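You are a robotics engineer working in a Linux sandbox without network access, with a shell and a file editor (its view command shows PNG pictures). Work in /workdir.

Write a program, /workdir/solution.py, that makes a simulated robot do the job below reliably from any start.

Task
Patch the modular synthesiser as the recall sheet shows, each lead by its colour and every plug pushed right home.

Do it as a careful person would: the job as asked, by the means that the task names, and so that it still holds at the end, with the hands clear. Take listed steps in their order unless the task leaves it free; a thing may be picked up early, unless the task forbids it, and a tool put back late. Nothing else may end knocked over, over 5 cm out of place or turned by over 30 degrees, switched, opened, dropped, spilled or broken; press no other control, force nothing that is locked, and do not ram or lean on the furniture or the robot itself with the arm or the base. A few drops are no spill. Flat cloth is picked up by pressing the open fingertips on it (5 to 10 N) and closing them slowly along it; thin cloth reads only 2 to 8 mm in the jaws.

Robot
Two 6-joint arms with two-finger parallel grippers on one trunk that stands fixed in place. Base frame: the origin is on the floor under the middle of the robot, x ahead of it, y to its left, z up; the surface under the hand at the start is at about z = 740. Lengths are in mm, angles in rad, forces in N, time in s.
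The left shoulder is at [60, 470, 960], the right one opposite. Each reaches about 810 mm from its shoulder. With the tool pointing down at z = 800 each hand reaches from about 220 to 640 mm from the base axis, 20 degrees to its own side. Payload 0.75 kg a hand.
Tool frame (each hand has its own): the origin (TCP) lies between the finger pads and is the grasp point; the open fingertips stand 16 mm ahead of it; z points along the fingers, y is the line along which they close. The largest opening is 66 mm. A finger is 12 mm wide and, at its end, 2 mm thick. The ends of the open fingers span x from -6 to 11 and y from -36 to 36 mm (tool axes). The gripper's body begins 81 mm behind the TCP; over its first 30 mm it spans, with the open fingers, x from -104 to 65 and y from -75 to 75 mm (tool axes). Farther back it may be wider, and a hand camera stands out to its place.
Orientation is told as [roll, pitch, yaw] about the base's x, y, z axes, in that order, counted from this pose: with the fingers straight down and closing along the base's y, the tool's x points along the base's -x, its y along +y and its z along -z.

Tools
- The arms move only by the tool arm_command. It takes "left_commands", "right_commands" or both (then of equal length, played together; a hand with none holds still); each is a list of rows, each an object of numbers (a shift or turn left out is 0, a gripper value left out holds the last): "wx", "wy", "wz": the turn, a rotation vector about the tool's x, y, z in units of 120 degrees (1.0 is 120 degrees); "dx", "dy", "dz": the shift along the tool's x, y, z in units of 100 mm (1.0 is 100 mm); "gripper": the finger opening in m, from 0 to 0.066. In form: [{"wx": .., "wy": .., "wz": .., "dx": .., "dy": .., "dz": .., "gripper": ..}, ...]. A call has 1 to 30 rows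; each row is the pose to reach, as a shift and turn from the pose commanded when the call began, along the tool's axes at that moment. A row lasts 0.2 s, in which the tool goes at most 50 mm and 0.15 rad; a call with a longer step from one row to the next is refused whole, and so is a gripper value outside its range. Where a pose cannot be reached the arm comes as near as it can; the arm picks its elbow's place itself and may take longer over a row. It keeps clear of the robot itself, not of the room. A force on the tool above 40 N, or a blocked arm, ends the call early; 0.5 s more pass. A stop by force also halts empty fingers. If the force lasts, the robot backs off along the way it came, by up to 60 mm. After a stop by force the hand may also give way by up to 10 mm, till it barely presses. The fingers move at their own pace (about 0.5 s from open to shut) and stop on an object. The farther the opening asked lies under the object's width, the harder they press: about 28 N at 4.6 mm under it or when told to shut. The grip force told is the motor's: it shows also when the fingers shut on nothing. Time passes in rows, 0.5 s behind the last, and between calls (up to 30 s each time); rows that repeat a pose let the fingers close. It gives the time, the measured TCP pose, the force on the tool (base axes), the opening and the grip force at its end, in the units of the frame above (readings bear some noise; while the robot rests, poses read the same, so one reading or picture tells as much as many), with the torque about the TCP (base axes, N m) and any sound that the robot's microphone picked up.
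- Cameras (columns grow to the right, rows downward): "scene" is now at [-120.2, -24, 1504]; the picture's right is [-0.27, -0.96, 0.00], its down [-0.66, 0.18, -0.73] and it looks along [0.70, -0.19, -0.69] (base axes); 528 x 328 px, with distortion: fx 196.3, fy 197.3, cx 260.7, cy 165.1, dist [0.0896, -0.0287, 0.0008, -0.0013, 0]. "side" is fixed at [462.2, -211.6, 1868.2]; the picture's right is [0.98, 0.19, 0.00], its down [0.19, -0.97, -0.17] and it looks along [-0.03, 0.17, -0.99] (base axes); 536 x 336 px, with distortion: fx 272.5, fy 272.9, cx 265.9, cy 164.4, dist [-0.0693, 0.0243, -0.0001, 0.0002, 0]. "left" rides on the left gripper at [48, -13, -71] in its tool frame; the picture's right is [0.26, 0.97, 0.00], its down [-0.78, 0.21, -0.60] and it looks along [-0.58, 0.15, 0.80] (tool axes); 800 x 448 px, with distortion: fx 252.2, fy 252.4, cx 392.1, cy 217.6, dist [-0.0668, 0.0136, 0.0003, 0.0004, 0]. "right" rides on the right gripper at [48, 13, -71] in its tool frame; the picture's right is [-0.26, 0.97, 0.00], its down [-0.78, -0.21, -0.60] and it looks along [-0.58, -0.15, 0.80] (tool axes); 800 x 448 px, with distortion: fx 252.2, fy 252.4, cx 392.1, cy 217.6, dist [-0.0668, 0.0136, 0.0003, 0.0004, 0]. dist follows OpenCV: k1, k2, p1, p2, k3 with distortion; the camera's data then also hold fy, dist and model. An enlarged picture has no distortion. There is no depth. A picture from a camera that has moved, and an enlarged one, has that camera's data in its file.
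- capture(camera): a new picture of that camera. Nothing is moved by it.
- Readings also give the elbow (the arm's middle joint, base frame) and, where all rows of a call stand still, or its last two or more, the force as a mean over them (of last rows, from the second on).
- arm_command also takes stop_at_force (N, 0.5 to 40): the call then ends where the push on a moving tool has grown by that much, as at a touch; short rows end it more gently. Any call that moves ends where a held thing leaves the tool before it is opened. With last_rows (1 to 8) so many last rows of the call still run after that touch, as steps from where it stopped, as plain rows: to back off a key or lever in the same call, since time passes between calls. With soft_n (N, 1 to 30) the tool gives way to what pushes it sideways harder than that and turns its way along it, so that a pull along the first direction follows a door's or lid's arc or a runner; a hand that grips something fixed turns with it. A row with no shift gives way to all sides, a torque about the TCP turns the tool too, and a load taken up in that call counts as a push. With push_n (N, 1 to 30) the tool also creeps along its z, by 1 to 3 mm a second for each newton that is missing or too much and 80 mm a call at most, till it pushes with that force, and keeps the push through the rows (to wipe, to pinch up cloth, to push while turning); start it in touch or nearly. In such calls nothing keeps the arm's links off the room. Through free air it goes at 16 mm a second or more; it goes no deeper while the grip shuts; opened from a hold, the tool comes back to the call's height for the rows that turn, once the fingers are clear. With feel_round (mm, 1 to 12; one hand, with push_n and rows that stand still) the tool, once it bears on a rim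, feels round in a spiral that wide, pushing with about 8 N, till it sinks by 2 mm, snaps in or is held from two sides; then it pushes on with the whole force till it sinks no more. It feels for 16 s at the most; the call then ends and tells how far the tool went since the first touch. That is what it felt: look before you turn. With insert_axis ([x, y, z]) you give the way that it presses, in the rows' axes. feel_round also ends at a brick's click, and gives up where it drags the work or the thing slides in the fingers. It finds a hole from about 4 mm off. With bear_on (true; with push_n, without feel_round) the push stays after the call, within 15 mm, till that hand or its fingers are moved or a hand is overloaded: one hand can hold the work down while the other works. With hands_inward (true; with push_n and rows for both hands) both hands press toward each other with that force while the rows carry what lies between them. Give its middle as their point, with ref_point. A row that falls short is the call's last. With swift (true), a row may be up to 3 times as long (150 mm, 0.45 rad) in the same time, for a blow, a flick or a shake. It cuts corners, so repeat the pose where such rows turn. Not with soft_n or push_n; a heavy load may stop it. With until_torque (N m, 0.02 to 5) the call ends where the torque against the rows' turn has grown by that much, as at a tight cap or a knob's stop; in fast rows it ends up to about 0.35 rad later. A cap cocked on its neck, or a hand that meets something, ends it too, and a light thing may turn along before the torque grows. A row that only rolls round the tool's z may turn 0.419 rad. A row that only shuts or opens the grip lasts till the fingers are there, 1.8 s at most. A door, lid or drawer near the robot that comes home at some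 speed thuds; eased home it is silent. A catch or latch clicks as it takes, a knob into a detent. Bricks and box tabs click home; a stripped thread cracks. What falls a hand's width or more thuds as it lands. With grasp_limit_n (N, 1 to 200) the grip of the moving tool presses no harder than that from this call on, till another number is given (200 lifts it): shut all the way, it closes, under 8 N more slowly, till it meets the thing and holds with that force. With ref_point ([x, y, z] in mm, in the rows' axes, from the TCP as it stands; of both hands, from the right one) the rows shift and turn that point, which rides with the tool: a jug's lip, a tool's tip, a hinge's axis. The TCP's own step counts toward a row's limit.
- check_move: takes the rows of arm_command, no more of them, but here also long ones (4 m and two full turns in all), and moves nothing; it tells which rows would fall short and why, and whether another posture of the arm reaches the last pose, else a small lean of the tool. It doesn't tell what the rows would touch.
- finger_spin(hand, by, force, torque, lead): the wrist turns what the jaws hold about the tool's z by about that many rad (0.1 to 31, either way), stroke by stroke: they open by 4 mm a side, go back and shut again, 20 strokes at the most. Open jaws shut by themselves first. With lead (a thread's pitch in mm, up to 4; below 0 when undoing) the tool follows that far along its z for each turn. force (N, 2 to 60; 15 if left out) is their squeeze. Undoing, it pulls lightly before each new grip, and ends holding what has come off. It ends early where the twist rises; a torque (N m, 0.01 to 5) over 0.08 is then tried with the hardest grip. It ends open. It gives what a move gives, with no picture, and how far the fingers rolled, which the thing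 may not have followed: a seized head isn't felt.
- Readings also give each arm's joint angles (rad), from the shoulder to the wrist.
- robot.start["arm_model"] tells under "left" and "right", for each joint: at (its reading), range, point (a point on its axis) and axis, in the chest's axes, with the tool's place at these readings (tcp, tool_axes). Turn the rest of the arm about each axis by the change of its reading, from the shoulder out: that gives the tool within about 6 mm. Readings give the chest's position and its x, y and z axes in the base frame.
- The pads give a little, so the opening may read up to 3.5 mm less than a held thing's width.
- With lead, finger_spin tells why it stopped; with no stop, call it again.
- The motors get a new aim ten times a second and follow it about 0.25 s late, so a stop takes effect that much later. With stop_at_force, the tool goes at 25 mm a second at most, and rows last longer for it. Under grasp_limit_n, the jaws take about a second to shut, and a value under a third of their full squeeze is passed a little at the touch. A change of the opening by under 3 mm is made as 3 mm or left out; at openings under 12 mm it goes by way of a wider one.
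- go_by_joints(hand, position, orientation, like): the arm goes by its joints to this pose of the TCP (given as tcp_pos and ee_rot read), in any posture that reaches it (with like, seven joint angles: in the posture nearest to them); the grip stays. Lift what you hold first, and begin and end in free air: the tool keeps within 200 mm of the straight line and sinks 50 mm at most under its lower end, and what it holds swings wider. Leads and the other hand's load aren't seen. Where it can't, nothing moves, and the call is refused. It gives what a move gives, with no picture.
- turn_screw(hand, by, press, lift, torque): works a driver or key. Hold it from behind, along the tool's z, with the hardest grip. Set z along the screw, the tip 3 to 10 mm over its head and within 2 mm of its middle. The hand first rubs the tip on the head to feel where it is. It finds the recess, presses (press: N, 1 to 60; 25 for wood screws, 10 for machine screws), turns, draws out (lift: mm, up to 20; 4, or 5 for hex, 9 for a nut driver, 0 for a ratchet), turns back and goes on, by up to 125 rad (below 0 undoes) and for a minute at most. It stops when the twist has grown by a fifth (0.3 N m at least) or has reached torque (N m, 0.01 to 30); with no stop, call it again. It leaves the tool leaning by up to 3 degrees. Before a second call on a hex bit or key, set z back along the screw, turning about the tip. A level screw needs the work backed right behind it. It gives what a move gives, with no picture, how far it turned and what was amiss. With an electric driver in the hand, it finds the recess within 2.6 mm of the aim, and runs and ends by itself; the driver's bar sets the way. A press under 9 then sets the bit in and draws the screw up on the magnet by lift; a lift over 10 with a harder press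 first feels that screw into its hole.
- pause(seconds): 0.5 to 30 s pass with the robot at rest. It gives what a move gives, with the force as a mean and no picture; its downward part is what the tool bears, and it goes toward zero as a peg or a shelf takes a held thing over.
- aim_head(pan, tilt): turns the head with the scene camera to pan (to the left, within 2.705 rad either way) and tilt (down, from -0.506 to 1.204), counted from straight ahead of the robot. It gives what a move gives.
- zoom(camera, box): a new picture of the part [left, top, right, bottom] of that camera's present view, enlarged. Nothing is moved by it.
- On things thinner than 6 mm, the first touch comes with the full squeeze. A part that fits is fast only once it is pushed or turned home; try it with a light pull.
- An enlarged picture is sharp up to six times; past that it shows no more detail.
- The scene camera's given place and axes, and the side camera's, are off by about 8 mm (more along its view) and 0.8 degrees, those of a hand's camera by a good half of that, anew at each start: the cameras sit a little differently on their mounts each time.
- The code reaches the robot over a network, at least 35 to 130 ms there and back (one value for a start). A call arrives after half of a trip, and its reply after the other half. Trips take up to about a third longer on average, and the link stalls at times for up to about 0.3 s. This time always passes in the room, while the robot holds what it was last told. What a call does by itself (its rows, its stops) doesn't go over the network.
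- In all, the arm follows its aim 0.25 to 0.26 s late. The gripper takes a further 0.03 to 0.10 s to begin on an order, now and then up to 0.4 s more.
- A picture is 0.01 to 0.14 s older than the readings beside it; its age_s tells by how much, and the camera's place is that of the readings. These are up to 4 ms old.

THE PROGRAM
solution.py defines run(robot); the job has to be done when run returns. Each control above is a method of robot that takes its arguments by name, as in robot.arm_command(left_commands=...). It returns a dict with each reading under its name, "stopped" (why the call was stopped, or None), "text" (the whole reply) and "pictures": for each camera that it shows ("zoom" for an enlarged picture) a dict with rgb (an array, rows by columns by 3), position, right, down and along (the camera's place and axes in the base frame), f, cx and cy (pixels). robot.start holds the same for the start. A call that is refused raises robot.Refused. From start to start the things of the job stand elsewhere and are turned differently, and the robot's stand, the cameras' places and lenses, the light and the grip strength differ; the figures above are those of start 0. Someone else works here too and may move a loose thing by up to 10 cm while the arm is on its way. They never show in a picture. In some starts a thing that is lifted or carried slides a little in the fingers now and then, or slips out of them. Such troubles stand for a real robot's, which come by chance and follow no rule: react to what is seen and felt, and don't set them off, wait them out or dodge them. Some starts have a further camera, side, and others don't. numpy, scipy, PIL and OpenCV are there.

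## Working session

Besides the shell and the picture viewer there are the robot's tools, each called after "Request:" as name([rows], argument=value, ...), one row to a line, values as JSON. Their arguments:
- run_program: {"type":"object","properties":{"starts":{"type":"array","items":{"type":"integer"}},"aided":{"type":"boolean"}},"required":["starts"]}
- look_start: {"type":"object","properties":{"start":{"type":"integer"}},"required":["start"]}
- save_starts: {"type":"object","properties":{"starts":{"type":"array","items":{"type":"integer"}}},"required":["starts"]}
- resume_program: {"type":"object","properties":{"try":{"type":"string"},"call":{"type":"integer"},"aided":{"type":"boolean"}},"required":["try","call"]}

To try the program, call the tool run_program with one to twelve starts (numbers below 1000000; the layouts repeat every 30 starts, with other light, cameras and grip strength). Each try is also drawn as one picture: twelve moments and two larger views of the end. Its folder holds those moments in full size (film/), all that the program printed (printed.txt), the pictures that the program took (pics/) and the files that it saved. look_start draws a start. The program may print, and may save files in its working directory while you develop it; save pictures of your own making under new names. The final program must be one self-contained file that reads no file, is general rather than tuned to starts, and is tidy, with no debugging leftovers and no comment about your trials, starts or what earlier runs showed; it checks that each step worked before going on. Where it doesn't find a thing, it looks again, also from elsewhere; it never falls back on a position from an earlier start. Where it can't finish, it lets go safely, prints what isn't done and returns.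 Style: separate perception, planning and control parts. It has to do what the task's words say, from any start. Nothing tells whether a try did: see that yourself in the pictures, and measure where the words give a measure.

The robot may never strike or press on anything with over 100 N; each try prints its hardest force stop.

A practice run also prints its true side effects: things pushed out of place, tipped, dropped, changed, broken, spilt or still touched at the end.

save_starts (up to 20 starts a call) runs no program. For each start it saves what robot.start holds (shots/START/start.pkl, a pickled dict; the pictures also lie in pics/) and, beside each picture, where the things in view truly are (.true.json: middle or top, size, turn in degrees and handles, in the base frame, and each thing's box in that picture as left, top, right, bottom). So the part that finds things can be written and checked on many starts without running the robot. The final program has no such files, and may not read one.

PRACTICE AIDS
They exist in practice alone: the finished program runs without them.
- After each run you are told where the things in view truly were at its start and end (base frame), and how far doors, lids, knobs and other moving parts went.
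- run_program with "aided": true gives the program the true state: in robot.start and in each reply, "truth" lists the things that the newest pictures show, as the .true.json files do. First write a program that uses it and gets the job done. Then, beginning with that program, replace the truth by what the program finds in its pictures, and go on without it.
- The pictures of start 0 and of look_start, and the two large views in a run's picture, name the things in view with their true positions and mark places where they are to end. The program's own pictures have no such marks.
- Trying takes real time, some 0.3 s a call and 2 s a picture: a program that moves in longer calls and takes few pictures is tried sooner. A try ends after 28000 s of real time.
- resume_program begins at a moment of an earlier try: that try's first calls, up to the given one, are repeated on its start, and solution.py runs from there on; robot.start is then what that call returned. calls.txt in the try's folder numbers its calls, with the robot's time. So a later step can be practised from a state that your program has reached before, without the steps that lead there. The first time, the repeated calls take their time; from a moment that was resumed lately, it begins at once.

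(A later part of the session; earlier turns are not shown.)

```bash
cd /workdir && wc -l src/*.py && cat src/a_head.py src/b_arm.py src/c_view.py
```

```text
   125 src/a_head.py
    89 src/b_arm.py
    87 src/c_view.py
   242 src/d_panel.py
   285 src/e_plug.py
    59 src/f_sheet.py
   174 src/k_room.py
   230 src/l_plan.py
   196 src/m_rig.py
   193 src/n_job.py
   485 src/o_hands.py
   246 src/p_job.py
  2411 total
"""Patch the modular synthesiser as its recall sheet shows."""
import collections
import contextlib
import functools
import itertools
import math
import time
from dataclasses import dataclass, field

import cv2
import numpy as np
from scipy import ndimage
from scipy.optimize import least_squares
from scipy.spatial.distance import cdist
from scipy.spatial.transform import Rotation

# --------------------------------------------------------------------------------------------------
# Geometry (mm, rad; a pose is a 4 x 4 matrix)
# --------------------------------------------------------------------------------------------------

UP = np.array([0.0, 0.0, 1.0])
FINGERS_DOWN = np.diag([-1.0, 1.0, -1.0])
deg = np.radians


def unit(v):
    v = np.asarray(v, float)
    return v / np.linalg.norm(v, axis=-1, keepdims=True)


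def distance(a, b):
    return np.linalg.norm(np.subtract(a, b), axis=-1)


def angle_between(a, b):
    return np.arccos(np.clip(unit(a) @ unit(b), -1.0, 1.0))


def ramp(value, low, high):
    return np.clip((value - low) / (high - low), 0.0, 1.0)


def wrap(angle):
    return (angle + np.pi) % (2 * np.pi) - np.pi


def turn(vector):
    return cv2.Rodrigues(np.asarray(vector, float))[0]


def turn_vector(matrix):
    return Rotation.from_matrix(matrix).as_rotvec()


def turn_y(angle):
    c, s = math.cos(angle), math.sin(angle)
    return np.array([[c, 0.0, s], [0.0, 1.0, 0.0], [-s, 0.0, c]])


def turn_z(angle):
    c, s = math.cos(angle), math.sin(angle)
    return np.array([[c, -s, 0.0], [s, c, 0.0], [0.0, 0.0, 1.0]])


def turn_onto(a, b):
    """The smallest rotation that takes direction a to direction b."""
    axis = np.cross(unit(a), unit(b))
    return turn(axis / max(np.linalg.norm(axis), 1e-9) * angle_between(a, b))


def basis(axis):
    """Some right-handed axes whose third one is this."""
    x, y, z = axis
    side = np.array([-y, x, 0.0] if abs(z) < 0.9 else [0.0, -z, y])
    a, b, c = side = side / math.hypot(*side)
    return np.array([side, [y * c - z * b, z * a - x * c, x * b - y * a], axis]).T


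def pose(axes=np.eye(3), place=(0.0, 0.0, 0.0)):
    matrix = np.eye(4)
    matrix[:3, :3], matrix[:3, 3] = axes, place
    return matrix


def inverse(matrix):
    return pose(matrix[:3, :3].T, -matrix[:3, :3].T @ matrix[:3, 3])


def apply(matrix, points):
    return np.asarray(points, float) @ matrix[:3, :3].T + matrix[:3, 3]


def shifted(matrix, shift):
    return pose(matrix[:3, :3], matrix[:3, 3] + shift)


def nudge(six):
    return pose(turn(six[:3]), six[3:])


def blend(a, b, share):
    between = turn_vector(a[:3, :3].T @ b[:3, :3])
    return pose(a[:3, :3] @ turn(between * share), a[:3, 3] + (b[:3, 3] - a[:3, 3]) * share)


def mean_pose(matrices):
    matrices = np.array(matrices)
    return pose(Rotation.from_matrix(matrices[:, :3, :3]).mean().as_matrix(), matrices[:, :3, 3].mean(axis=0))


def gap_between(a, b):
    """Distance and angle between two poses."""
    cosine = (np.trace(a[:3, :3].T @ b[:3, :3]) - 1) / 2
    return distance(a[:3, 3], b[:3, 3]), np.arccos(np.clip(cosine, -1.0, 1.0))


def heading(azimuth):
    return np.array([np.cos(azimuth), np.sin(azimuth), 0.0])


def tool_axes(azimuth, tilt, roll):
    """Axes of a tool that leans from straight down toward an azimuth, and is rolled about its fingers."""
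    return turn_z(azimuth) @ turn_y(-tilt) @ FINGERS_DOWN @ turn_z(roll)


# --------------------------------------------------------------------------------------------------
# Arm model
# --------------------------------------------------------------------------------------------------

SIDES = ("left", "right")
UPPER_ARM, UPPER_ARM_BEND = np.hypot(300.0, 60.0), np.arctan2(60.0, 300.0)
FOREARM, WRIST_TO_TCP = 300.0, 199.7


def told_pose(reply, side):
    """A tool's pose as the readings tell it."""
    return pose(Rotation.from_euler("xyz", reply[f"{side}_ee_rot"]).as_matrix() @ FINGERS_DOWN, reply[f"{side}_tcp_pos"])


class ArmModel:
    """Kinematics of one arm: as its motors read it, and as it truly stands once calibrated."""

    # joint offsets, turn and shift of the shoulder, turn and shift of the camera on its mount
    ERROR_SPREAD = np.r_[deg([1.5, 1.0, 1.0, 4.0, 3.0, 2.0]), deg([0.7, 0.7, 0.1]), [2.0] * 3,
                         deg([0.6] * 3), [4.0, 3.0, 5.0]]

    def __init__(self, side, start):
        told = start["arm_model"][side]
        self.side = side
        self.sign = -1 if side == "left" else 1
        self.shoulder = np.add(start["chest position"], told["point"][1])
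        self.low, self.high = np.delete(np.array(told["range"]), 2, axis=0).T
        self.lens = View(start["pictures"][side])
        self.told_mount = inverse(told_pose(start, side)) @ self.lens.told
        self.set_errors(np.zeros(len(self.ERROR_SPREAD)))

    def set_errors(self, errors):
        self.errors = errors
        self.offsets = errors[:6]
        self.base = pose(place=self.shoulder) @ nudge(errors[6:12]) @ pose(place=-self.shoulder)
        self.mount = nudge(errors[12:18]) @ self.told_mount

    def chain(self, joints):
        """Elbow, wrist and tool pose of an ideal arm."""
        waist = turn_z(self.sign * joints[0])
        elbow = self.shoulder + (waist @ turn_y(joints[1] + UPPER_ARM_BEND))[:, 2] * UPPER_ARM
        forearm = waist @ turn_y(joints[1] + joints[2])
        wrist = elbow + forearm[:, 2] * FOREARM
        axes = forearm @ turn_z(self.sign * joints[3]) @ turn_y(joints[4]) @ turn_z(self.sign * joints[5])
        return elbow, wrist, pose(axes, wrist + axes[:, 2] * WRIST_TO_TCP)

    def read_pose(self, joints):
        return self.chain(joints)[2]

    def true_pose(self, joints):
        return self.base @ self.chain(joints + self.offsets)[2]

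    def true_camera(self, told_camera, joints):
        told = self.read_pose(joints) @ self.told_mount
        return told_camera @ inverse(told) @ self.true_pose(joints) @ self.mount

    def posture(self, tool, margin=0.08):
        """The joint readings that truly put the tool at this pose, or None if they lie too near a limit."""
        tool = inverse(self.base) @ tool
        x, y, z = tool[:3, 3] - tool[:3, 2] * WRIST_TO_TCP - self.shoulder
        span = math.hypot(x, y, z)
        if not 60.0 < span < UPPER_ARM + FOREARM - 1.0:
            return None
        waist, slope = math.atan2(y, x), math.atan2(math.hypot(x, y), z)
        lift = slope - math.acos((UPPER_ARM ** 2 + span ** 2 - FOREARM ** 2) / (2 * UPPER_ARM * span)) - UPPER_ARM_BEND
        fore = slope + math.acos((FOREARM ** 2 + span ** 2 - UPPER_ARM ** 2) / (2 * FOREARM * span))
        rest = (turn_z(waist) @ turn_y(fore)).T @ tool[:3, :3]
        joints = np.array([self.sign * waist, lift, fore - lift, self.sign * math.atan2(rest[1, 2], rest[0, 2]),
                           math.acos(min(max(rest[2, 2], -1.0), 1.0)),
                           self.sign * math.atan2(rest[2, 1], -rest[2, 0])]) - self.offsets
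        return joints if self.margin(joints) > margin else None

    def margin(self, joints):
        """How far the posture is from the joints' stops, a stretched elbow, a straight wrist and an upturned hand."""
        return min((joints - self.low).min(), (self.high - joints).min(), joints[2] - UPPER_ARM_BEND - 0.2,
                   joints[4] - 0.12, joints[4] + self.offsets[4] - 0.12, np.pi - abs(joints[3] + joints[5]))

    def line(self, joints, target, margin=0.02):
        """The postures along a straight line to a true pose, or None if the arm can't follow it."""
        here, path = self.true_pose(joints), [joints]
        shift, angle = gap_between(here, target)
        count = int(max(shift / 12.0, angle / 0.08)) + 1
        for step in range(count):
            path.append(self.posture(blend(here, target, (step + 1) / count), margin))
            if path[-1] is None or np.abs(path[-1] - path[-2]).max() > 0.5:
                return None
        return path[1:]


# --------------------------------------------------------------------------------------------------
# Perception: pictures
# --------------------------------------------------------------------------------------------------

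class View:
    """A picture with its lens and the pose of its camera (x right, y down, z along the view)."""

    def __init__(self, picture):
        self.rgb = np.array(picture["rgb"], np.float32, order="C")
        self.size = np.array(self.rgb.shape[1::-1])
        self.focal = np.array([picture["f"], picture.get("fy") or picture["f"]], float)
        self.centre = np.array([picture["cx"], picture["cy"]], float)
        self.bend = np.zeros(5) if picture.get("dist") is None else np.asarray(picture["dist"], float)
        u, _, v = np.linalg.svd(np.c_[picture["right"], picture["down"], picture["along"]])
        self.told = pose(u @ v, picture["position"])
        self.camera = self.told
        self.joints = self.told_mount = None

    @property
    def eye(self):
        return self.camera[:3, 3]

    def project(self, points, camera=None):
        """Pixels of points; those behind the camera land far outside the picture."""
        local = apply(inverse(self.camera if camera is None else camera), points)
        depth = np.maximum(local[..., 2], 1e-3)
        x, y = np.clip(local[..., 0] / depth, -4, 4), np.clip(local[..., 1] / depth, -4, 4)
        k1, k2, p1, p2, k3 = self.bend
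        r = np.minimum(x * x + y * y, 5.0)
        gain = 1 + r * (k1 + r * (k2 + r * k3))
        bent = np.stack([x * gain + 2 * p1 * x * y + p2 * (r + 2 * x * x),
                         y * gain + p1 * (r + 2 * y * y) + 2 * p2 * x * y], axis=-1)
        return np.where(local[..., 2:] > 1.0, bent * self.focal + self.centre, -1e4)

    def rays(self, pixels):
        pixels = np.asarray(pixels, float)
        lens = np.array([[self.focal[0], 0, self.centre[0]], [0, self.focal[1], self.centre[1]], [0, 0, 1]])
        flat = cv2.undistortPointsIter(pixels.reshape(-1, 1, 2), lens, self.bend, None, None,
                                       (cv2.TERM_CRITERIA_COUNT, 30, 0)).reshape(-1, 2)
        return unit(np.c_[flat, np.ones(len(flat))] @ self.camera[:3, :3].T).reshape(pixels.shape[:-1] + (3,))

    def on_level(self, pixels, height):
        rays = self.rays(pixels)
        return self.eye + rays * ((height - self.eye[2]) / np.minimum(rays[..., 2:], -1e-6))

    def shows(self, points, border=0.0):
        pixels = self.project(points)
        return np.all((pixels >= border) & (pixels <= self.size - 1 - border), axis=-1)

    def scale_at(self, point):
        """Pixels to the millimetre at this point."""
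        return self.focal[0] / max((point - self.eye) @ self.camera[:3, 2], 1.0)

    def zoom_box(self, camera, points, margin):
        """The part of the picture that holds these points, with a margin in mm, from another place of the camera."""
        pixels, size = self.project(points, camera), self.size
        spare = margin * self.focal[0] / distance(points, camera[:3, 3]).min()
        low, high = np.clip(pixels.min(axis=0) - spare, 0, size), np.clip(pixels.max(axis=0) + spare, 0, size)
        half = size * np.clip(((high - low) / size).max(), 1 / 6, 1.0) / 2
        middle = np.clip((low + high) / 2, half, size - half)
        return [int(edge) for edge in np.r_[middle - half, middle + half].round()]

    def blank(self, frame, half_x, half_y):
        """Blackens a rectangle on the x-y plane of a frame."""
        steps = np.linspace(-1.0, 1.0, 40)
        pixels = self.project(apply(frame, [(x * half_x, y * half_y, 0.0) for x in steps for y in steps]))
        if len(pixels := pixels[pixels[:, 0] > -1e4]):
            cv2.fillConvexPoly(self.rgb, cv2.convexHull(pixels.astype(np.int32)), (0, 0, 0))

    def flatten(self, image, frame, xs, ys):
        """The image as it lies on the x-y plane of a frame; rows follow xs, columns follow ys."""
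        grid = np.stack(np.broadcast_arrays(xs[:, None], ys[None, :], 0.0), axis=-1)
        return sample(image, self.project(apply(frame, grid)))


def sample(image, pixels):
    """Image values at pixels (an array of two or three dimensions); zero outside the image."""
    pixels = np.asarray(pixels, np.float32)
    if pixels.ndim == 2:
        return sample(image, pixels[None])[0]
    return cv2.remap(image, pixels[..., 0], pixels[..., 1], cv2.INTER_LINEAR)


def peak_offset(before, at, after):
    return (after - before) / np.maximum(2 * (2 * at - before - after), 1e-9)
```

```bash
cd /workdir && cat src/m_rig.py src/n_job.py
```

```text
# --------------------------------------------------------------------------------------------------
# Control: the hands
# --------------------------------------------------------------------------------------------------

ROW_TIME, ROW_SHIFT, ROW_TURN, ROW_JOINT, MOST_ROWS = 0.2, 44.0, 0.135, 0.2, 30
FRICTION_BAND = np.array([4.5, 12.5, 7.0, 4.0, 3.0, 4.0]) / 1000  # how far a joint trails its aim, either way


class Setback(Exception):
    """A step did not work; the job goes on from what is seen next."""


class Stopped(Setback):
    """Something held an arm back on its way, or took what it held."""


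@contextlib.contextmanager
def attempt():
    """Runs a step that may fail without ending the job."""
    try:
        yield
    except Setback as setback:
        print("setback:", setback)


class Hand:
    """The latest readings of one arm, and the joint angles that its motors aim at."""

    def __init__(self, side, start):
        self.side = side
        self.model = ArmModel(side, start)
        self.take(start)
        self.forget_aim()
        self.held = None
        self.tint = np.ones(3, np.float32)

    def take(self, reply):
        self.joints = np.delete(np.array(reply[f"{self.side}_joint angles"], float), 2)
        self.read = told_pose(reply, self.side)
        self.gap = reply[f"{self.side}_finger_gap"]
        self.force = np.array(reply.get(f"{self.side}_mean force") or reply[f"{self.side}_contact_force"], float)

    @property
    def pose(self):
        return self.read @ inverse(self.model.read_pose(self.joints)) @ self.model.true_pose(self.joints)

    def plug(self, joints=None):
        """Where the held plug is, now or in another posture."""
        return self.held.moved(self.pose if joints is None else self.model.true_pose(joints))

    def sag(self, joints):
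        """How far the arm's weight takes its joints from their aim."""
        elbow, wrist, tool = self.model.chain(joints)
        out = [(point - self.model.shoulder) @ heading(self.model.sign * joints[0]) for point in (elbow, wrist, tool[:3, 3])]
        return np.array([0.0, 2e-5 * (out[1] + out[2]), 1.3e-5 * (out[1] + out[2] - 2 * out[0]), 0.0, 0.003, 0.0])

    def offset(self):
        """How far the joints rest from their aim, friction aside."""
        return self.joints - self.aim - self.trail

    def aims_along(self, path, offset=None):
        """The aims that draw the joints along a path against their weight and friction."""
        aims, trail, last = [], self.trail, self.joints
        for joints in path:
            trail = np.clip(trail - 20.0 * np.sign(joints - last) * np.maximum(np.abs(joints - last) - 0.0006, 0.0),
                            -FRICTION_BAND, FRICTION_BAND)
            aims.append(joints - trail - (self.sag(joints) if offset is None else offset))
            last = joints
        return aims

    def aim_at(self, aim):
        self.trail = np.clip(self.trail - (aim - self.aim), -FRICTION_BAND, FRICTION_BAND)
        self.aim = aim

    def forget_aim(self):
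        """Takes it that the joints rest where their weight alone leaves them."""
        self.aim, self.trail = self.joints - self.sag(self.joints), np.zeros(6)

    def step_to(self, aim):
        return inverse(self.model.read_pose(self.aim)) @ self.model.read_pose(aim)

    def line_to(self, target):
        """The postures along a straight line from here to a true pose."""
        path = self.model.line(self.joints, self.model.true_pose(self.joints) @ inverse(self.pose) @ target)
        if path is None:
            raise Setback(f"the {self.side} hand can't reach {target[:3, 3].round()}")
        return path

    def balls(self, joints=None, gap=None):
        return arm_balls(self.model, self.joints if joints is None else joints, self.gap if gap is None else gap,
                         NO_BALLS if self.held is None else plug_balls(self.held))


class Rig:
    """Motions of the two hands, and their cameras."""

    def __init__(self, robot):
        self.robot = robot
        self.hands = {side: Hand(side, robot.start) for side in SIDES}
        self.reply, self.sounds = robot.start, collections.Counter()

    def call(self, name, **arguments):
        try:
            reply = getattr(self.robot, name)(**arguments)
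        except self.robot.Refused as refusal:
            raise Setback(f"{name} was refused: {refusal}") from refusal
        self.sounds.update(sound for sound in ("snap", "pop") if sound in reply["text"].partition("heard:")[2])
        if "left_tcp_pos" in reply:
            self.reply = reply
            for hand in self.hands.values():
                hand.take(reply)
        return reply

    def pause(self, seconds):
        self.call("pause", seconds=seconds)

    def look(self, hand, points=None, margin=8.0):
        """A picture from the hand's camera, enlarged round some points if they are given."""
        if points is None:
            reply = self.call("capture", camera=hand.side)
        else:
            reply = self.call("zoom", camera=hand.side, box=hand.model.lens.zoom_box(hand.pose @ hand.model.mount, points, margin))
        view = View(next(iter(reply["pictures"].values())))
        view.rgb /= hand.tint
        view.joints, view.told_mount = hand.joints, inverse(hand.read) @ view.told
        view.camera = hand.model.true_camera(view.told, view.joints)
        hand.read = view.told @ inverse(hand.model.told_mount)
        return view

    def command(self, steps, gap=None, **options):
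        """Runs each hand's list of steps (poses in its tool frame) as one call; tells whether they ran to their end."""
        rows = {f"{hand.side}_commands": [command_row(step, gap) for step in path] for hand, path in steps.items()}
        reply = self.call("arm_command", **rows, **options)
        return not reply["stopped"] and "out of reach" not in reply["text"]

    def play(self, aims, gap=None):
        """Runs each hand's list of aims as one call."""
        went_on = self.command({hand: [hand.step_to(aim) for aim in path] for hand, path in aims.items()}, gap)
        for hand, path in aims.items():
            for aim in path:
                hand.aim_at(aim)
            if not went_on:
                hand.forget_aim()
        return went_on

    def grip(self, hand, gap, rows=2):
        self.play({hand: [hand.aim] * rows}, gap)

    def bear(self, hand, direction, force, rows=10, twist=0.0):
        """Pushes the held plug along a direction with a force, giving way to the sides; it may be twisted to and fro."""
        axis, middle = hand.pose[:3, :3].T @ direction, hand.held.at(BARREL_SPOT)
        steps = [pose(place=middle) @ pose(turn(angle * axis)) @ pose(place=-middle)
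                 for angle in twist * np.sin(2 * np.pi * np.minimum(np.arange(1, rows + 1) / 8, 1.0)).round(6)]
        went_on = self.command({hand: steps}, push_n=force, insert_axis=list(map(float, axis)), soft_n=2)
        hand.forget_aim()
        hand.aim_at(hand.aims_along(hand.line_to(shifted(hand.pose, 2.0 * direction)))[-1])
        return went_on

    def follow(self, paths, speed=200.0, gap=None, easing=3):
        """Moves the hands together along lists of postures; tells whether they got to the end."""
        for hand in paths:
            if np.any(np.abs(hand.joints - hand.sag(hand.joints) - hand.aim) > 3 * FRICTION_BAND):
                hand.aim = hand.joints - hand.sag(hand.joints) - hand.trail
        aims = {hand: np.array([hand.aim] + hand.aims_along(path)) for hand, path in paths.items()}
        return all(self.play(call, gap) for call in timetable(aims, speed, easing))

    def ease(self, hand, targets, speed=60.0, offset=None):
        """Short moves through some poses, reckoned from how far the joints rest from their aim in free air."""
        path = hand.line_to(targets[0]) + [hand.line_to(target)[-1] for target in targets[1:]]
        aims = np.array([hand.aim] + hand.aims_along(path, hand.offset() if offset is None else offset))
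        return all(self.play(call) for call in timetable({hand: aims}, speed, 2))


def command_row(step, gap):
    values = np.r_[turn_vector(step[:3, :3]) / deg(120), step[:3, 3] / 100]
    row = dict(zip(("wx", "wy", "wz", "dx", "dy", "dz"), map(float, values)))
    return row if gap is None else dict(row, gripper=gap / 1000)


def timetable(aims, speed, easing):
    """Cuts equally long paths of aims into calls of rows; each call speeds up and slows down over so many rows."""
    def rows_needed(hand, path):
        poses = [hand.model.read_pose(joints) for joints in path]
        shifts, turns = np.array([gap_between(a, b) for a, b in zip(poses, poses[1:])]).T
        return np.max([shifts / min(speed * ROW_TIME, ROW_SHIFT), turns / ROW_TURN,
                       np.abs(np.diff(path, axis=0)).max(axis=1) / ROW_JOINT], axis=0)

    marks = np.r_[0.0, np.cumsum(np.max([rows_needed(*item) for item in aims.items()], axis=0) + 1e-6)]
    calls = math.ceil(marks[-1] / (MOST_ROWS - easing))
    for first, last in itertools.pairwise(np.linspace(0.0, marks[-1], calls + 1)):
        places = np.linspace(first, last, math.ceil(last - first) + 1)[1:]
        places = np.r_[np.full(easing - 1, first), places, np.full(easing, last)]
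        yield {hand: list(np.array([np.convolve(np.interp(places, marks, joint), np.ones(easing) / easing, "valid")
                                    for joint in path.T]).T) for hand, path in aims.items()}


# --------------------------------------------------------------------------------------------------
# The job: moving about and taking stock
# --------------------------------------------------------------------------------------------------

@dataclass
class Stock:
    """The leads on one side of the desk: their plugs, their outlines in each picture, and how they cover each other."""
    plugs: dict = field(default_factory=dict)
    marks: list = field(default_factory=list)
    covers: collections.Counter = field(default_factory=collections.Counter)

    def add(self, colour, plug):
        if all(distance(plug.at(45.0), other.at(45.0)) > 12.0 for other in self.plugs.get(colour, ())):
            self.plugs.setdefault(colour, []).append(plug)

    def clutter(self, colour, plug, spot):
        return max(clutter(marks, colour, plug, spot) for marks in self.marks)

    def hindrance(self, colour):
        """The cost of taking a lead now: for others that lie across it, or where it would be gripped."""
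        return (sum(3.0 * ramp(self.covers[colour, other] - self.covers[other, colour], 3.0, 10.0) for other in self.plugs)
                + 1.5 * min(self.clutter(colour, plug, PIN_SPOT) for plug in self.plugs[colour]))


class Workplace:
    """The rig in its room: free moves that keep clear of everything, and the first look round."""

    def __init__(self, robot):
        self.rig, self.room, self.rng = Rig(robot), Room(), np.random.default_rng(1)
        self.hands = list(self.rig.hands.values())
        self.face = None
        self.lead = None  # the colour of the lead that is being worked on

    def other(self, hand):
        return self.hands[1 - self.hands.index(hand)]

    def holders(self):
        return [hand for hand in self.hands if hand.held is not None]

    def seated_end(self):
        return next(map(self.room.plug_in, self.room.jacks_of(self.lead)), None)

    def cable_gap(self, postures):
        """How far the cable in hand stays from the arms, from looping and from being taut, with some hands in these postures."""
        ends = [hand.plug(postures.get(hand)) for hand in self.holders()] + [self.seated_end()]
        if not self.holders():
            return np.inf
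        cable = cable_balls(*ends[:2]) if ends[1] else dangling_balls(ends[0])
        gap = min(apart(cable, arm_balls(hand.model, postures.get(hand, hand.joints), hand.gap)[FINGERS * (hand.held is not None):])
                  for hand in self.hands)
        if len(self.holders()) == 2:
            gap = min([gap] + [20.0 - 0.4 * snare(hand.model.true_pose(postures.get(hand, hand.joints)), plug, other)
                               for hand, plug, other in zip(self.hands, ends, ends[1::-1]) if fit_to_push(hand.held)])
        return min(max(gap, -5.0) + CABLE_GIVE, slack(*ends[:2]) if ends[1] else np.inf)

    def clearance(self, postures):
        """The least gap with some hands in these postures, and the rest where they are."""
        bodies = {hand: hand.balls(postures.get(hand)) for hand in self.hands}
        return min(apart(*bodies.values()), *(self.room.clearance(bodies[hand]) for hand in postures))

    def travel(self, goals, speed=220.0, gap=None, easing=3):
        """Takes the hands through free air to these postures."""
        def split(joints):
            return dict(zip(goals, joints.reshape(-1, 6)))

        for _ in range(3):
            path = find_route(np.concatenate([hand.joints for hand in goals]), np.concatenate(list(goals.values())),
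                              lambda joints: min(self.clearance(split(joints)), self.cable_gap(split(joints))),
                              lambda joints: all(hand.model.margin(part) > 0.08 for hand, part in split(joints).items()),
                              self.rng)
            if path is not None:
                if self.rig.follow(dict(zip(goals, np.split(path, len(goals), axis=1))), speed, gap, easing):
                    return
                if self.rig.reply["stopped"]:
                    raise Stopped(f"a free move was cut short ({self.rig.reply['stopped']})")
        raise Setback("no clear way was found")

    def rest_posture(self, hand):
        place = np.array([330.0, -hand.model.sign * 430.0, 1060.0])
        return hand.model.posture(pose(tool_axes(bearing(hand.model, place), 0.2, 0.0), place))

    def rest(self, *hands):
        goals = {hand: self.rest_posture(hand) for hand in hands}
        if any(np.abs(joints - hand.joints).max() > 0.05 for hand, joints in goals.items()):
            self.travel(goals)

    def go_look(self, hand, points, azimuths=range(-90, 91, 30), tilts=(0, 15), rolls=range(-90, 91, 15),
                reaches=(330, 380)):
        """Goes where the hand's camera shows most of the points."""
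        def merit(joints):
            shown = in_sight(hand.model, hand.model.true_pose(joints), points).mean()
            return 10 * shown + min(self.clearance({hand: joints}), 50.0) / 10 - 0.3 * distance(joints, hand.joints)

        postures = [joints for joints in outlooks(hand.model, points.mean(axis=0), azimuths, tilts, rolls, reaches)
                    if self.clearance({hand: joints}) > 20.0]
        if not postures:
            raise Setback(f"the {hand.side} hand can't look at {points.mean(axis=0).round()}")
        self.travel({hand: max(postures, key=merit)})

    def find_panel(self):
        """The panel's rough frame, from the first picture that shows enough of its jacks."""
        for x, y in ((400, -20), (330, -120), (470, 80), (470, -120), (330, 80), (560, -20), (400, 220), (400, -260)):
            hand = self.rig.hands["left" if y > 0 else "right"]
            with attempt():
                self.rest(self.other(hand))
                self.go_look(hand, JACKS + [x, y, PANEL_Z])
                view = self.rig.look(hand)
                if (sighting := sight_panel(view)) and len(sighting.jacks) >= 11:
                    frame = view.camera @ inverse(sighting.camera_on_panel)
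                    return pose(turn_z(math.atan2(frame[1, 0], frame[0, 0])), [*frame[:2, 3], PANEL_Z])
        raise Setback("the synthesiser was not found")

    def calibrate_arms(self):
        """Looks at the panel from differing postures, to learn how both arms truly stand and where the panel is."""
        self.room.set_panel(self.find_panel())
        jacks, sightings = apply(self.room.panel, JACKS), {side: [] for side in SIDES}
        for hand in self.hands[::-1]:
            self.rest(self.other(hand))
            azimuths = hand.model.sign * np.arange(5, 96, 15)
            postures = [joints for joints in outlooks(hand.model, jacks.mean(axis=0), azimuths, (0, 15, 30, 45),
                                                      range(-135, 136, 15), (200, 250, 310))
                        if in_sight(hand.model, hand.model.true_pose(joints), jacks).sum() >= 14
                        and self.clearance({hand: joints}) > 50.0]
            for joints in diverse(postures, 6, hand.joints) + postures[::len(postures) // 6 + 1]:
                with attempt():
                    self.travel({hand: joints}, gap=66.0)
                    self.rig.pause(0.5)
                    sightings[hand.side] += filter(None, [sight_panel(self.rig.look(hand))])
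                if len(sightings[hand.side]) == 6:
                    break
        arms = {hand.side: hand.model for hand in self.hands}
        for _ in range(2):
            if min(map(len, sightings.values())) < 4:
                raise Setback("the panel was seen too seldom to calibrate the arms")
            for side, arm in arms.items():
                arm.told_mount = mean_pose([sighting.view.told_mount for sighting in sightings[side]])
            panel, misfits = calibrate(arms, sightings)
            fitting = iter(misfits < 3.0)
            sightings = {side: [sighting for sighting in sightings[side] if next(fitting)] for side in arms}
        note("panel", panel[:3, 3], np.degrees(np.arctan2(panel[1, 0], panel[0, 0])), misfits.max())
        self.room.set_panel(panel)
        self.face = PanelFace(sum(sightings.values(), []))
        for hand in self.hands:
            hand.tint = grey_tint(sightings[hand.side])

    def read_patch(self):
        """Each lead's two jacks, from the recall sheet."""
        corners = np.array([(x, y, 0.0) for x in (-70.0, 70.0) for y in (-230.0, 230.0)])
        for hand, across in itertools.product(self.hands, (0.0, 110.0, -110.0)):
            with attempt():
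                self.rest(self.other(hand))
                self.go_look(hand, apply(expected_sheet(self.room.panel), corners + [0.0, across, 0.0]),
                             hand.model.sign * np.array([0, 10, 20]), (45, 55, 65), range(-30, 31, 15), (380, 440))
                for points in (apply(expected_sheet(self.room.panel), corners * 1.25 + [0.0, across, 0.0]), None):
                    if reading := read_sheet(self.rig.look(hand, points), self.room.panel):
                        self.room.set_sheet(reading[0])
                        return reading[1]
        raise Setback("the recall sheet could not be read")

    def survey(self, side, colours, thorough):
        """What lies on one side of the desk, of the leads of these colours; if thorough, on and round the synthesiser too."""
        hand, stock = self.rig.hands[side], Stock()
        middle, half = np.array([480.0, -hand.model.sign * 300.0]), (290.0, 380.0)
        patches = [(x, middle[1] * 1.1, 250.0) for x in (400.0, 590.0)]
        if thorough:
            x, y = self.room.panel[:2, 3]
            patches += [(x + dx, y - hand.model.sign * dy, 130.0) for dx, dy in ((110, 100), (-90, 100), (-90, 260), (0, 0))]
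        for x, y, width in patches:
            points = np.array([(x + dx, y + dy, TABLE_Z) for dx in (-110, 0, 110) for dy in (-width, 0, width)])
            with attempt():
                self.go_look(hand, points, reaches=(380, 430))
                view = self.rig.look(hand, points)
                view.blank(self.room.sheet, *SHEET_HALF_SIZE)
                levels = [([*middle, TABLE_Z], half)] + thorough * [(self.room.panel[:3, 3], (130.0, 200.0))]
                for colour, level in itertools.product(colours, levels):
                    for plug in lying_plugs(view, colour, *level):
                        if -8.0 < self.room.clearance(plug_balls(plug), ("stand", "plugs")) < 4.0:
                            stock.add(colour, plug)
                view.blank(self.room.panel, 110.0, 180.0)
                marks, covers = lead_marks(view, stock.plugs, middle, half)
                stock.marks.append(marks)
                stock.covers |= covers
        return stock

    def check_panel(self, hand, within=9.0):
        """The panel as the hand's camera shows it, if it does; a shifted one is noted and breaks off the step."""
        panel = self.face.find(self.rig.look(hand), self.room.panel)
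        if panel is not None and distance(apply(panel, JACKS), apply(self.room.panel, JACKS)).mean() > within:
            self.room.set_panel(panel)
            raise Setback("the synthesiser has been shifted")
        return panel
```

```bash
cd /workdir && cat src/o_hands.py | head -250
```

```text
# --------------------------------------------------------------------------------------------------
# The job: handling plugs
# --------------------------------------------------------------------------------------------------

WHOLE_PLUG = np.array([0.0, PLUG_LENGTH])
STAND_OFF, OPENING = 100.0, 36.0
PIN_GAP, BARREL_GAP = 4.9, 12.5  # what the fingers read on a plug
IN_HOLE = 3.5  # a pin's tip that has sunk so deep is in the jack
MOST_ENTRIES = 8  # after so many tries a plug that does not snap home is left as deep as it goes
DRAGS = ((25, 20), (25, 35), (15, 50), (35, 45), (0, 30), (10, 65), (25, 20), (25, 35), (15, 50))  # degrees back and up
SWING_PERIOD, SWING_DECAY = 1.25, 15.0  # of a hanging lead, in s
CALM = round(SWING_PERIOD / ROW_TIME)  # moves that ease over so many rows leave a hanging lead at rest


class Handler(Workplace):
    """The steps that get a plug from the desk into a jack."""

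    def __init__(self, robot):
        super().__init__(robot)
        self.tried_entries, self.failed_poses = collections.defaultdict(list), collections.defaultdict(list)
        self.loose = set()  # jacks whose plugs have not been heard to snap home

    def choose(self, options, further_cost, what):
        choice = cheapest(options, further_cost)
        if choice is None:
            raise Setback(f"no posture was found to {what}")
        return choice

    def misgiving(self, hand, tool):
        """The cost of a pose for being like those in which the hand has failed with this lead."""
        gaps = (gap_between(tool, failed) for failed in self.failed_poses[hand.side, self.lead])
        return sum(1.5 * math.exp(-(shift / 200.0) ** 2 - (angle / 0.6) ** 2) for shift, angle in gaps)

    def glide(self, hand, target, speed=120.0, gap=None):
        if not self.rig.follow({hand: hand.line_to(target)}, speed, gap):
            raise Stopped(f"the {hand.side} hand was stopped ({self.rig.reply['stopped']})")

    def settle(self, hand, target, within=1.2):
        """Brings the hand to a pose close by, as exactly as its joints allow."""
        for _ in range(3):
            if not self.rig.ease(hand, [target]):
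                raise Stopped(f"the {hand.side} hand was stopped ({self.rig.reply['stopped']})")
            if distance(hand.pose[:3, 3], target[:3, 3]) < within:
                break

    def see(self, hand, guess, doubt):
        plug, share = find_plug(self.rig.look(hand, guess.at(WHOLE_PLUG), 10.0 + 1.2 * doubt), self.lead, guess, doubt)
        if share < GOOD_FIT:
            raise Setback(f"the {self.lead} plug is not where the {hand.side} hand looked for it")
        return plug

    def see_still(self, hand, guess, doubt):
        """A hanging plug, once it has stopped swinging."""
        for _ in range(5):
            views = []
            for _ in range(3):
                time.sleep(SWING_PERIOD / 4)
                views.append(self.rig.look(hand, guess.at(WHOLE_PLUG), 10.0 + 1.2 * doubt))
            plugs = [plug for plug, share in (find_plug(view, self.lead, guess, doubt) for view in views) if share > GOOD_FIT]
            if len(plugs) < 2:
                break
            places = np.array([plug.at(45.0) for plug in plugs])
            axis, swing = unit(sum(plug.axis for plug in plugs)), distance(places, places.mean(axis=0)).max()
            guess, doubt = Plug(places.mean(axis=0) - 45.0 * axis, axis), 12.0 + swing
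            note(f"swing {swing:.1f}")
            if swing < 3.0:
                return guess
            self.rig.pause(float(np.clip(SWING_DECAY * math.log(swing / 2.2), 3.0, 30.0)))
        raise Setback(f"the {self.lead} plug was not seen to hang still")

    def way_in(self, hand, tool, opening):
        """The least gap as the open hand comes along its fingers to a pose; minus infinity if it can't."""
        postures = [hand.model.posture(backed(tool, length), 0.1) for length in (STAND_OFF, STAND_OFF / 2, 0.0)]
        if any(joints is None for joints in postures) or np.abs(np.diff(postures, axis=0)).max() > 0.9:
            return -np.inf
        bodies = [hand.balls(joints, opening) for joints in postures]
        return min(min(self.room.clearance(balls[2 * FINGER_END:]), apart(balls, self.room.plugs)) for balls in bodies)

    def close_in(self, hand, plug, grip, hanging=False):
        """From its stand-off the open hand comes round a plug, corrected by sight, and grips it."""
        self.glide(hand, backed(realigned(hand.pose, grip, plug), 35.0))
        free = self.see(hand, plug, 4.0)
        self.settle(hand, realigned(hand.pose, grip, free), 2.5)
        plug = self.see(hand, free, 3.0)
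        receded = (plug.at(45.0) - free.at(45.0)) @ unit(hand.pose[:3, 2] * [1, 1, 0])
        if hanging and receded > 3.0:  # the back of the hand pushes the cable, so it has to lean away from that
            grip = gripped(grip_spot(grip), grip_slant(grip) + min(1.0 + receded / 2.3, 7.0))
            note(f"receded {receded:.1f}")
            self.settle(hand, realigned(hand.pose, grip, free), 2.5)
            plug = self.see(hand, free, 4.0)
        elif distance((target := realigned(hand.pose, grip, plug))[:3, 3], hand.pose[:3, 3]) > 1.5:
            self.settle(hand, target)
        self.shut_on(hand, plug, grip)

    def shut_on(self, hand, plug, grip, with_pin=True):
        """Shuts the fingers, and checks by their gap and by sight that they hold the plug as meant."""
        held, opening = plug.moved(inverse(hand.pose)), hand.gap
        self.rig.grip(hand, 0.0)
        hand.held = Plug(held.tip * [1, 0, 1], unit(held.axis * [1, 0, 1]))
        try:
            self.check_grip(hand, 1.5, with_pin)
            if not grip_is(hand.held, grip) or abs(hand.gap - (PIN_GAP if by_pin(grip) else BARREL_GAP)) > 0.15 * hand.gap:
                raise Setback(f"the {hand.side} hand got a poor grip on the {self.lead} plug")
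        except Setback:
            self.let_go(hand, opening)
            raise

    def check_grip(self, hand, doubt=0.3, with_pin=True):
        """Refines where the plug sits in the fingers, or finds it anew if it has slid."""
        if hand.gap < 2.0:
            hand.held = None
            raise Setback(f"the {hand.side} hand does not hold the {self.lead} plug")
        with_pin = with_pin and not pin_hidden(hand.held)
        view, best = self.rig.look(hand, hand.plug().at(WHOLE_PLUG), 16.0), (None, 0.0)
        LOG[-1].update(colour=self.lead, guess=(hand.plug().tip, hand.plug().axis))
        for shift, reaches in ((doubt, (3.0 * doubt, 1.5)), (4.0, (4.0, 3.0, 1.5)), (10.0, (10.0, 6.0, 3.0, 1.5))):
            plug, share = fit_plug(view, self.lead, hand.plug(), in_fingers(hand.pose, hand.held, shift, 0.025 * shift), reaches, with_pin)
            best = (plug, share) if share > best[1] + 0.07 else best
            note(f"grip#{view.n} {hand.side} {shift} {share:.2f}") if shift == doubt or best[0] is plug else None
            if best[1] > 0.9:
                break
        if best[1] < 0.8 * GOOD_FIT:
            raise Setback(f"the {self.lead} plug does not show in the {hand.side} hand")
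        hand.held = best[0].moved(inverse(hand.pose))
        LOG[-1].update(plug=(best[0].tip, best[0].axis), share=best[1])
        note(f"holds at {grip_spot(hand.held):.1f} slant {grip_slant(hand.held):.1f}", hand.held.at(grip_spot(hand.held))[1:], hand.gap)

    def pick(self, hand, spots):
        """Grips a plug that lies on the desk; spots lists the choices as cost, plug and distance from its tip."""
        options = [(cost + strain(hand.model, joints) + (tool[2, 1] / 0.12) ** 2 + ((slant + 90) / 25) ** 2, tool, grip, plug)
                   for cost, plug, spot in spots for slant in (-90, -75, -60, -105) for grip in [gripped(spot, slant, 9.0)]
                   for joints, tool in carries(hand.model, grip, plug, 5) if tool[2, 2] < 0 and abs(tool[2, 1]) < 0.3]
        tool, grip, plug = self.choose(options, lambda tool, *_: squeeze(self.way_in(hand, tool, 28.0), 3.0, 20.0)
                                       + self.misgiving(hand, tool), f"pick up the {self.lead} lead")
        self.travel({hand: hand.model.posture(backed(tool, STAND_OFF))}, gap=22.0 if by_pin(grip) else 28.0)
        plug = self.see(hand, plug, 10.0)
        self.glide(hand, backed(realigned(hand.pose, grip, plug), 35.0))
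        plug = self.see(hand, plug, 4.0)
        self.settle(hand, shifted(realigned(hand.pose, grip, plug), 9.0 * UP), 2.0)
        plug = self.see(hand, plug, 3.0)
        target = realigned(hand.pose, grip, plug)
        self.settle(hand, shifted(target, 0.5 * UP), 1.6)
        note("down", hand.pose[:3, 3] - target[:3, 3], hand.force)
        self.shut_on(hand, plug, grip)

    def raise_plug(self, hand, rise):
        self.glide(hand, shifted(hand.pose, rise * UP))
        self.check_grip(hand)

    def drag_path(self, hand, anchor, direction):
        """Postures that draw the held plug away from a point, in line with its cable, till all the lead has passed it."""
        first, last = hand.plug().at(PLUG_LENGTH) + 15.0 * UP, anchor + (CABLE_LENGTH + 90.0) * direction
        path = [hand.joints]
        for end in np.linspace(first, last, 10)[1:]:
            plug = Plug(end - PLUG_LENGTH * unit(anchor - end), unit(anchor - end))
            options = [(strain(hand.model, joints) + distance(joints, path[-1]), joints)
                       for joints, _ in carries(hand.model, hand.held, plug, 10) if np.abs(joints - path[-1]).max() < 1.0]
            if (choice := cheapest(options, lambda joints: squeeze(self.clearance({hand: joints}), 3.0, 20.0))) is None:
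                return None
            path += list(np.linspace(path[-1], *choice, 6)[1:])
        return path[1:]

    def drag_free(self, hand):
        """Draws a lead whose cable is pinched under the synthesiser out to the side, so that its loop rolls out."""
        anchor = self.room.foot_of_case(hand.plug())
        for back, rise in DRAGS:
            level = self.room.panel[:3, :3] @ heading(hand.model.sign * deg(back - 90.0))
            if path := self.drag_path(hand, anchor, math.cos(deg(rise)) * level + math.sin(deg(rise)) * UP):
                went_on = self.rig.follow({hand: path}, 50.0)
                note("drag", back, rise, went_on, hand.plug().at(PLUG_LENGTH), hand.force)
                self.check_grip(hand)
                if went_on and distance(hand.plug().at(PLUG_LENGTH), anchor) > CABLE_LENGTH + 60.0:
                    return
        raise Stopped(f"the {self.lead} lead is caught under the synthesiser")

    def carry(self, hand, joints, speed=160.0):
        """Travels so gently that a dangling lead does not swing."""
        self.travel({hand: joints}, speed, easing=CALM)

    def hold_up(self, hand, places, speed=160.0):
        """Carries a held plug to the best of some places, with its cable leaving it downward if the arm allows."""
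        axes = [-UP] + [unit(heading(deg(azimuth)) - UP * slope) for azimuth in range(0, 360, 30) for slope in (2.5, 1.0, 0.3, -0.2)]
        options = [(cost + strain(hand.model, joints) + 1.0 * (1 + axis[2]) + 0.15 * distance(joints, hand.joints), joints, tool)
                   for place, cost in places for axis in axes
                   for joints, tool in carries(hand.model, hand.held, Plug(place - PLUG_LENGTH * axis, axis), 20)]
        joints, _ = self.choose(options, lambda joints, tool: squeeze(self.clearance({hand: joints}), 20.0, 50.0)
                                + squeeze(self.cable_gap({hand: joints}), 18.0, 40.0) + self.misgiving(hand, tool),
                                "hold the lead up")
        self.carry(hand, joints, speed)

    def lift(self, hand):
        """Raises a lead over the place where it lay, slowly while its other plug leaves the ground."""
        x, y, _ = hand.plug().at(PLUG_LENGTH)
        for z, speed in ((1060.0, 160.0), (1190.0, 35.0), (1300.0, 160.0)):
            self.hold_up(hand, [(np.array([min(x - 30.0, 480.0), np.clip(y, -520.0, 520.0), z]), 0.0)], speed)

    def hang(self, hand):
        """Lets the lead's other plug hang where the other hand can take it."""
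        places = [(np.array([x, -hand.model.sign * y, z]), (1410.0 - z) / 60)
                  for x, y in self.rng.uniform([265.0, 30.0], [315.0, 80.0], (3, 2)) for z in (1340.0, 1380.0, 1410.0)]
        self.hold_up(hand, places)

    def take(self, hand, jack):
        """Takes the plug that hangs from the other hand, facing about as it will at the jack so as not to twist the cable."""
        def choose_tool(plug):
            holder = self.other(hand).balls()
            options = [(strain(hand.model, joints) + 0.1 * distance(joints, hand.joints) + self.misgiving(hand, tool)
                        + 0.8 * angle_between(tool[:3, 2], facing) ** 2, tool)
                       for joints, tool in carries(hand.model, PUSH_GRIP, plug, 10)]
            return self.choose(options, lambda tool: squeeze(self.way_in(hand, tool, OPENING), 5.0, 40.0) + squeeze(
                apart(hand.balls(hand.model.posture(tool)), holder), 5.0, 40.0), f"take the {self.lead} plug")[0]

        expected, facing = hanging_plug(self.other(hand).plug()), self.choose_entry(hand, jack, PUSH_GRIP)[:3, 2]
        self.travel({hand: hand.model.posture(backed(choose_tool(expected), STAND_OFF))}, gap=OPENING)
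        plug = self.see_still(hand, expected, 45.0)
        note("hangs", plug.at(45.0), plug.axis, plug.at(45.0) - expected.at(45.0))
        tool = backed(choose_tool(plug), STAND_OFF - 20.0)
        if gap_between(tool, hand.pose)[1] > 0.3 or distance(tool[:3, 3], hand.pose[:3, 3]) > 45.0:
            self.travel({hand: hand.model.posture(tool)})
            plug = self.see(hand, plug, 8.0)
        self.close_in(hand, plug, PUSH_GRIP, hanging=True)

    def hand_over(self, giver, grips):
        """Passes a plug to the other hand; the lead's other plug hangs free, or is seated."""
        taker, seated, options = self.other(giver), self.seated_end(), []
        self.rest(taker)
        for _ in range(260):
            axis = unit(self.rng.normal(size=3) + [-0.8, 0.0, 0.0])
            if seated is None:
                place = self.rng.uniform([300.0, -110.0, 1270.0], [460.0, 110.0, 1420.0])
                cost = (1420.0 - place[2]) / 100 + 2.0 * max(axis[2] + 0.2, 0.0)
            else:
                place = seated.tip + self.rng.uniform([-150.0, -200.0, 210.0], [90.0, 200.0, 330.0])
                cost = squeeze(slack(Plug(place - 45.0 * axis, axis), seated), 15.0, 60.0)
            plug, grip = Plug(place - 45.0 * axis, axis), grips[self.rng.integers(len(grips))]
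            if cost < np.inf:
                gives = [(strain(giver.model, joints) + 0.15 * distance(joints, giver.joints), joints, tool)
                         for joints, tool in carries(giver.model, giver.held, plug, 20)]
                takes = [(strain(taker.model, joints), joints, tool) for joints, tool in carries(taker.model, grip, plug, 20)]
                options += [(cost + give[0] + take[0] + max(give[2][:3, 2] @ take[2][:3, 2], 0.0), give[1], take[2], grip)
                            for give in gives for take in takes if abs(give[2][:3, 1] @ take[2][:3, 1]) < 0.9
                            or give[2][:3, 2] @ take[2][:3, 2] < 0]

        def crush(give, tool, grip):
            way, body = self.way_in(taker, tool, OPENING), giver.balls(give)
            away = giver.model.posture(backed(giver.model.true_pose(give), 60.0), 0.1)
            if way < 10.0 or away is None or np.abs(away - give).max() > 0.6:
                return np.inf
            bare = arm_balls(giver.model, give, giver.gap)
            bodies = [arm_balls(taker.model, taker.model.posture(backed(tool, length)), OPENING) for length in (0, 50, STAND_OFF)]
```

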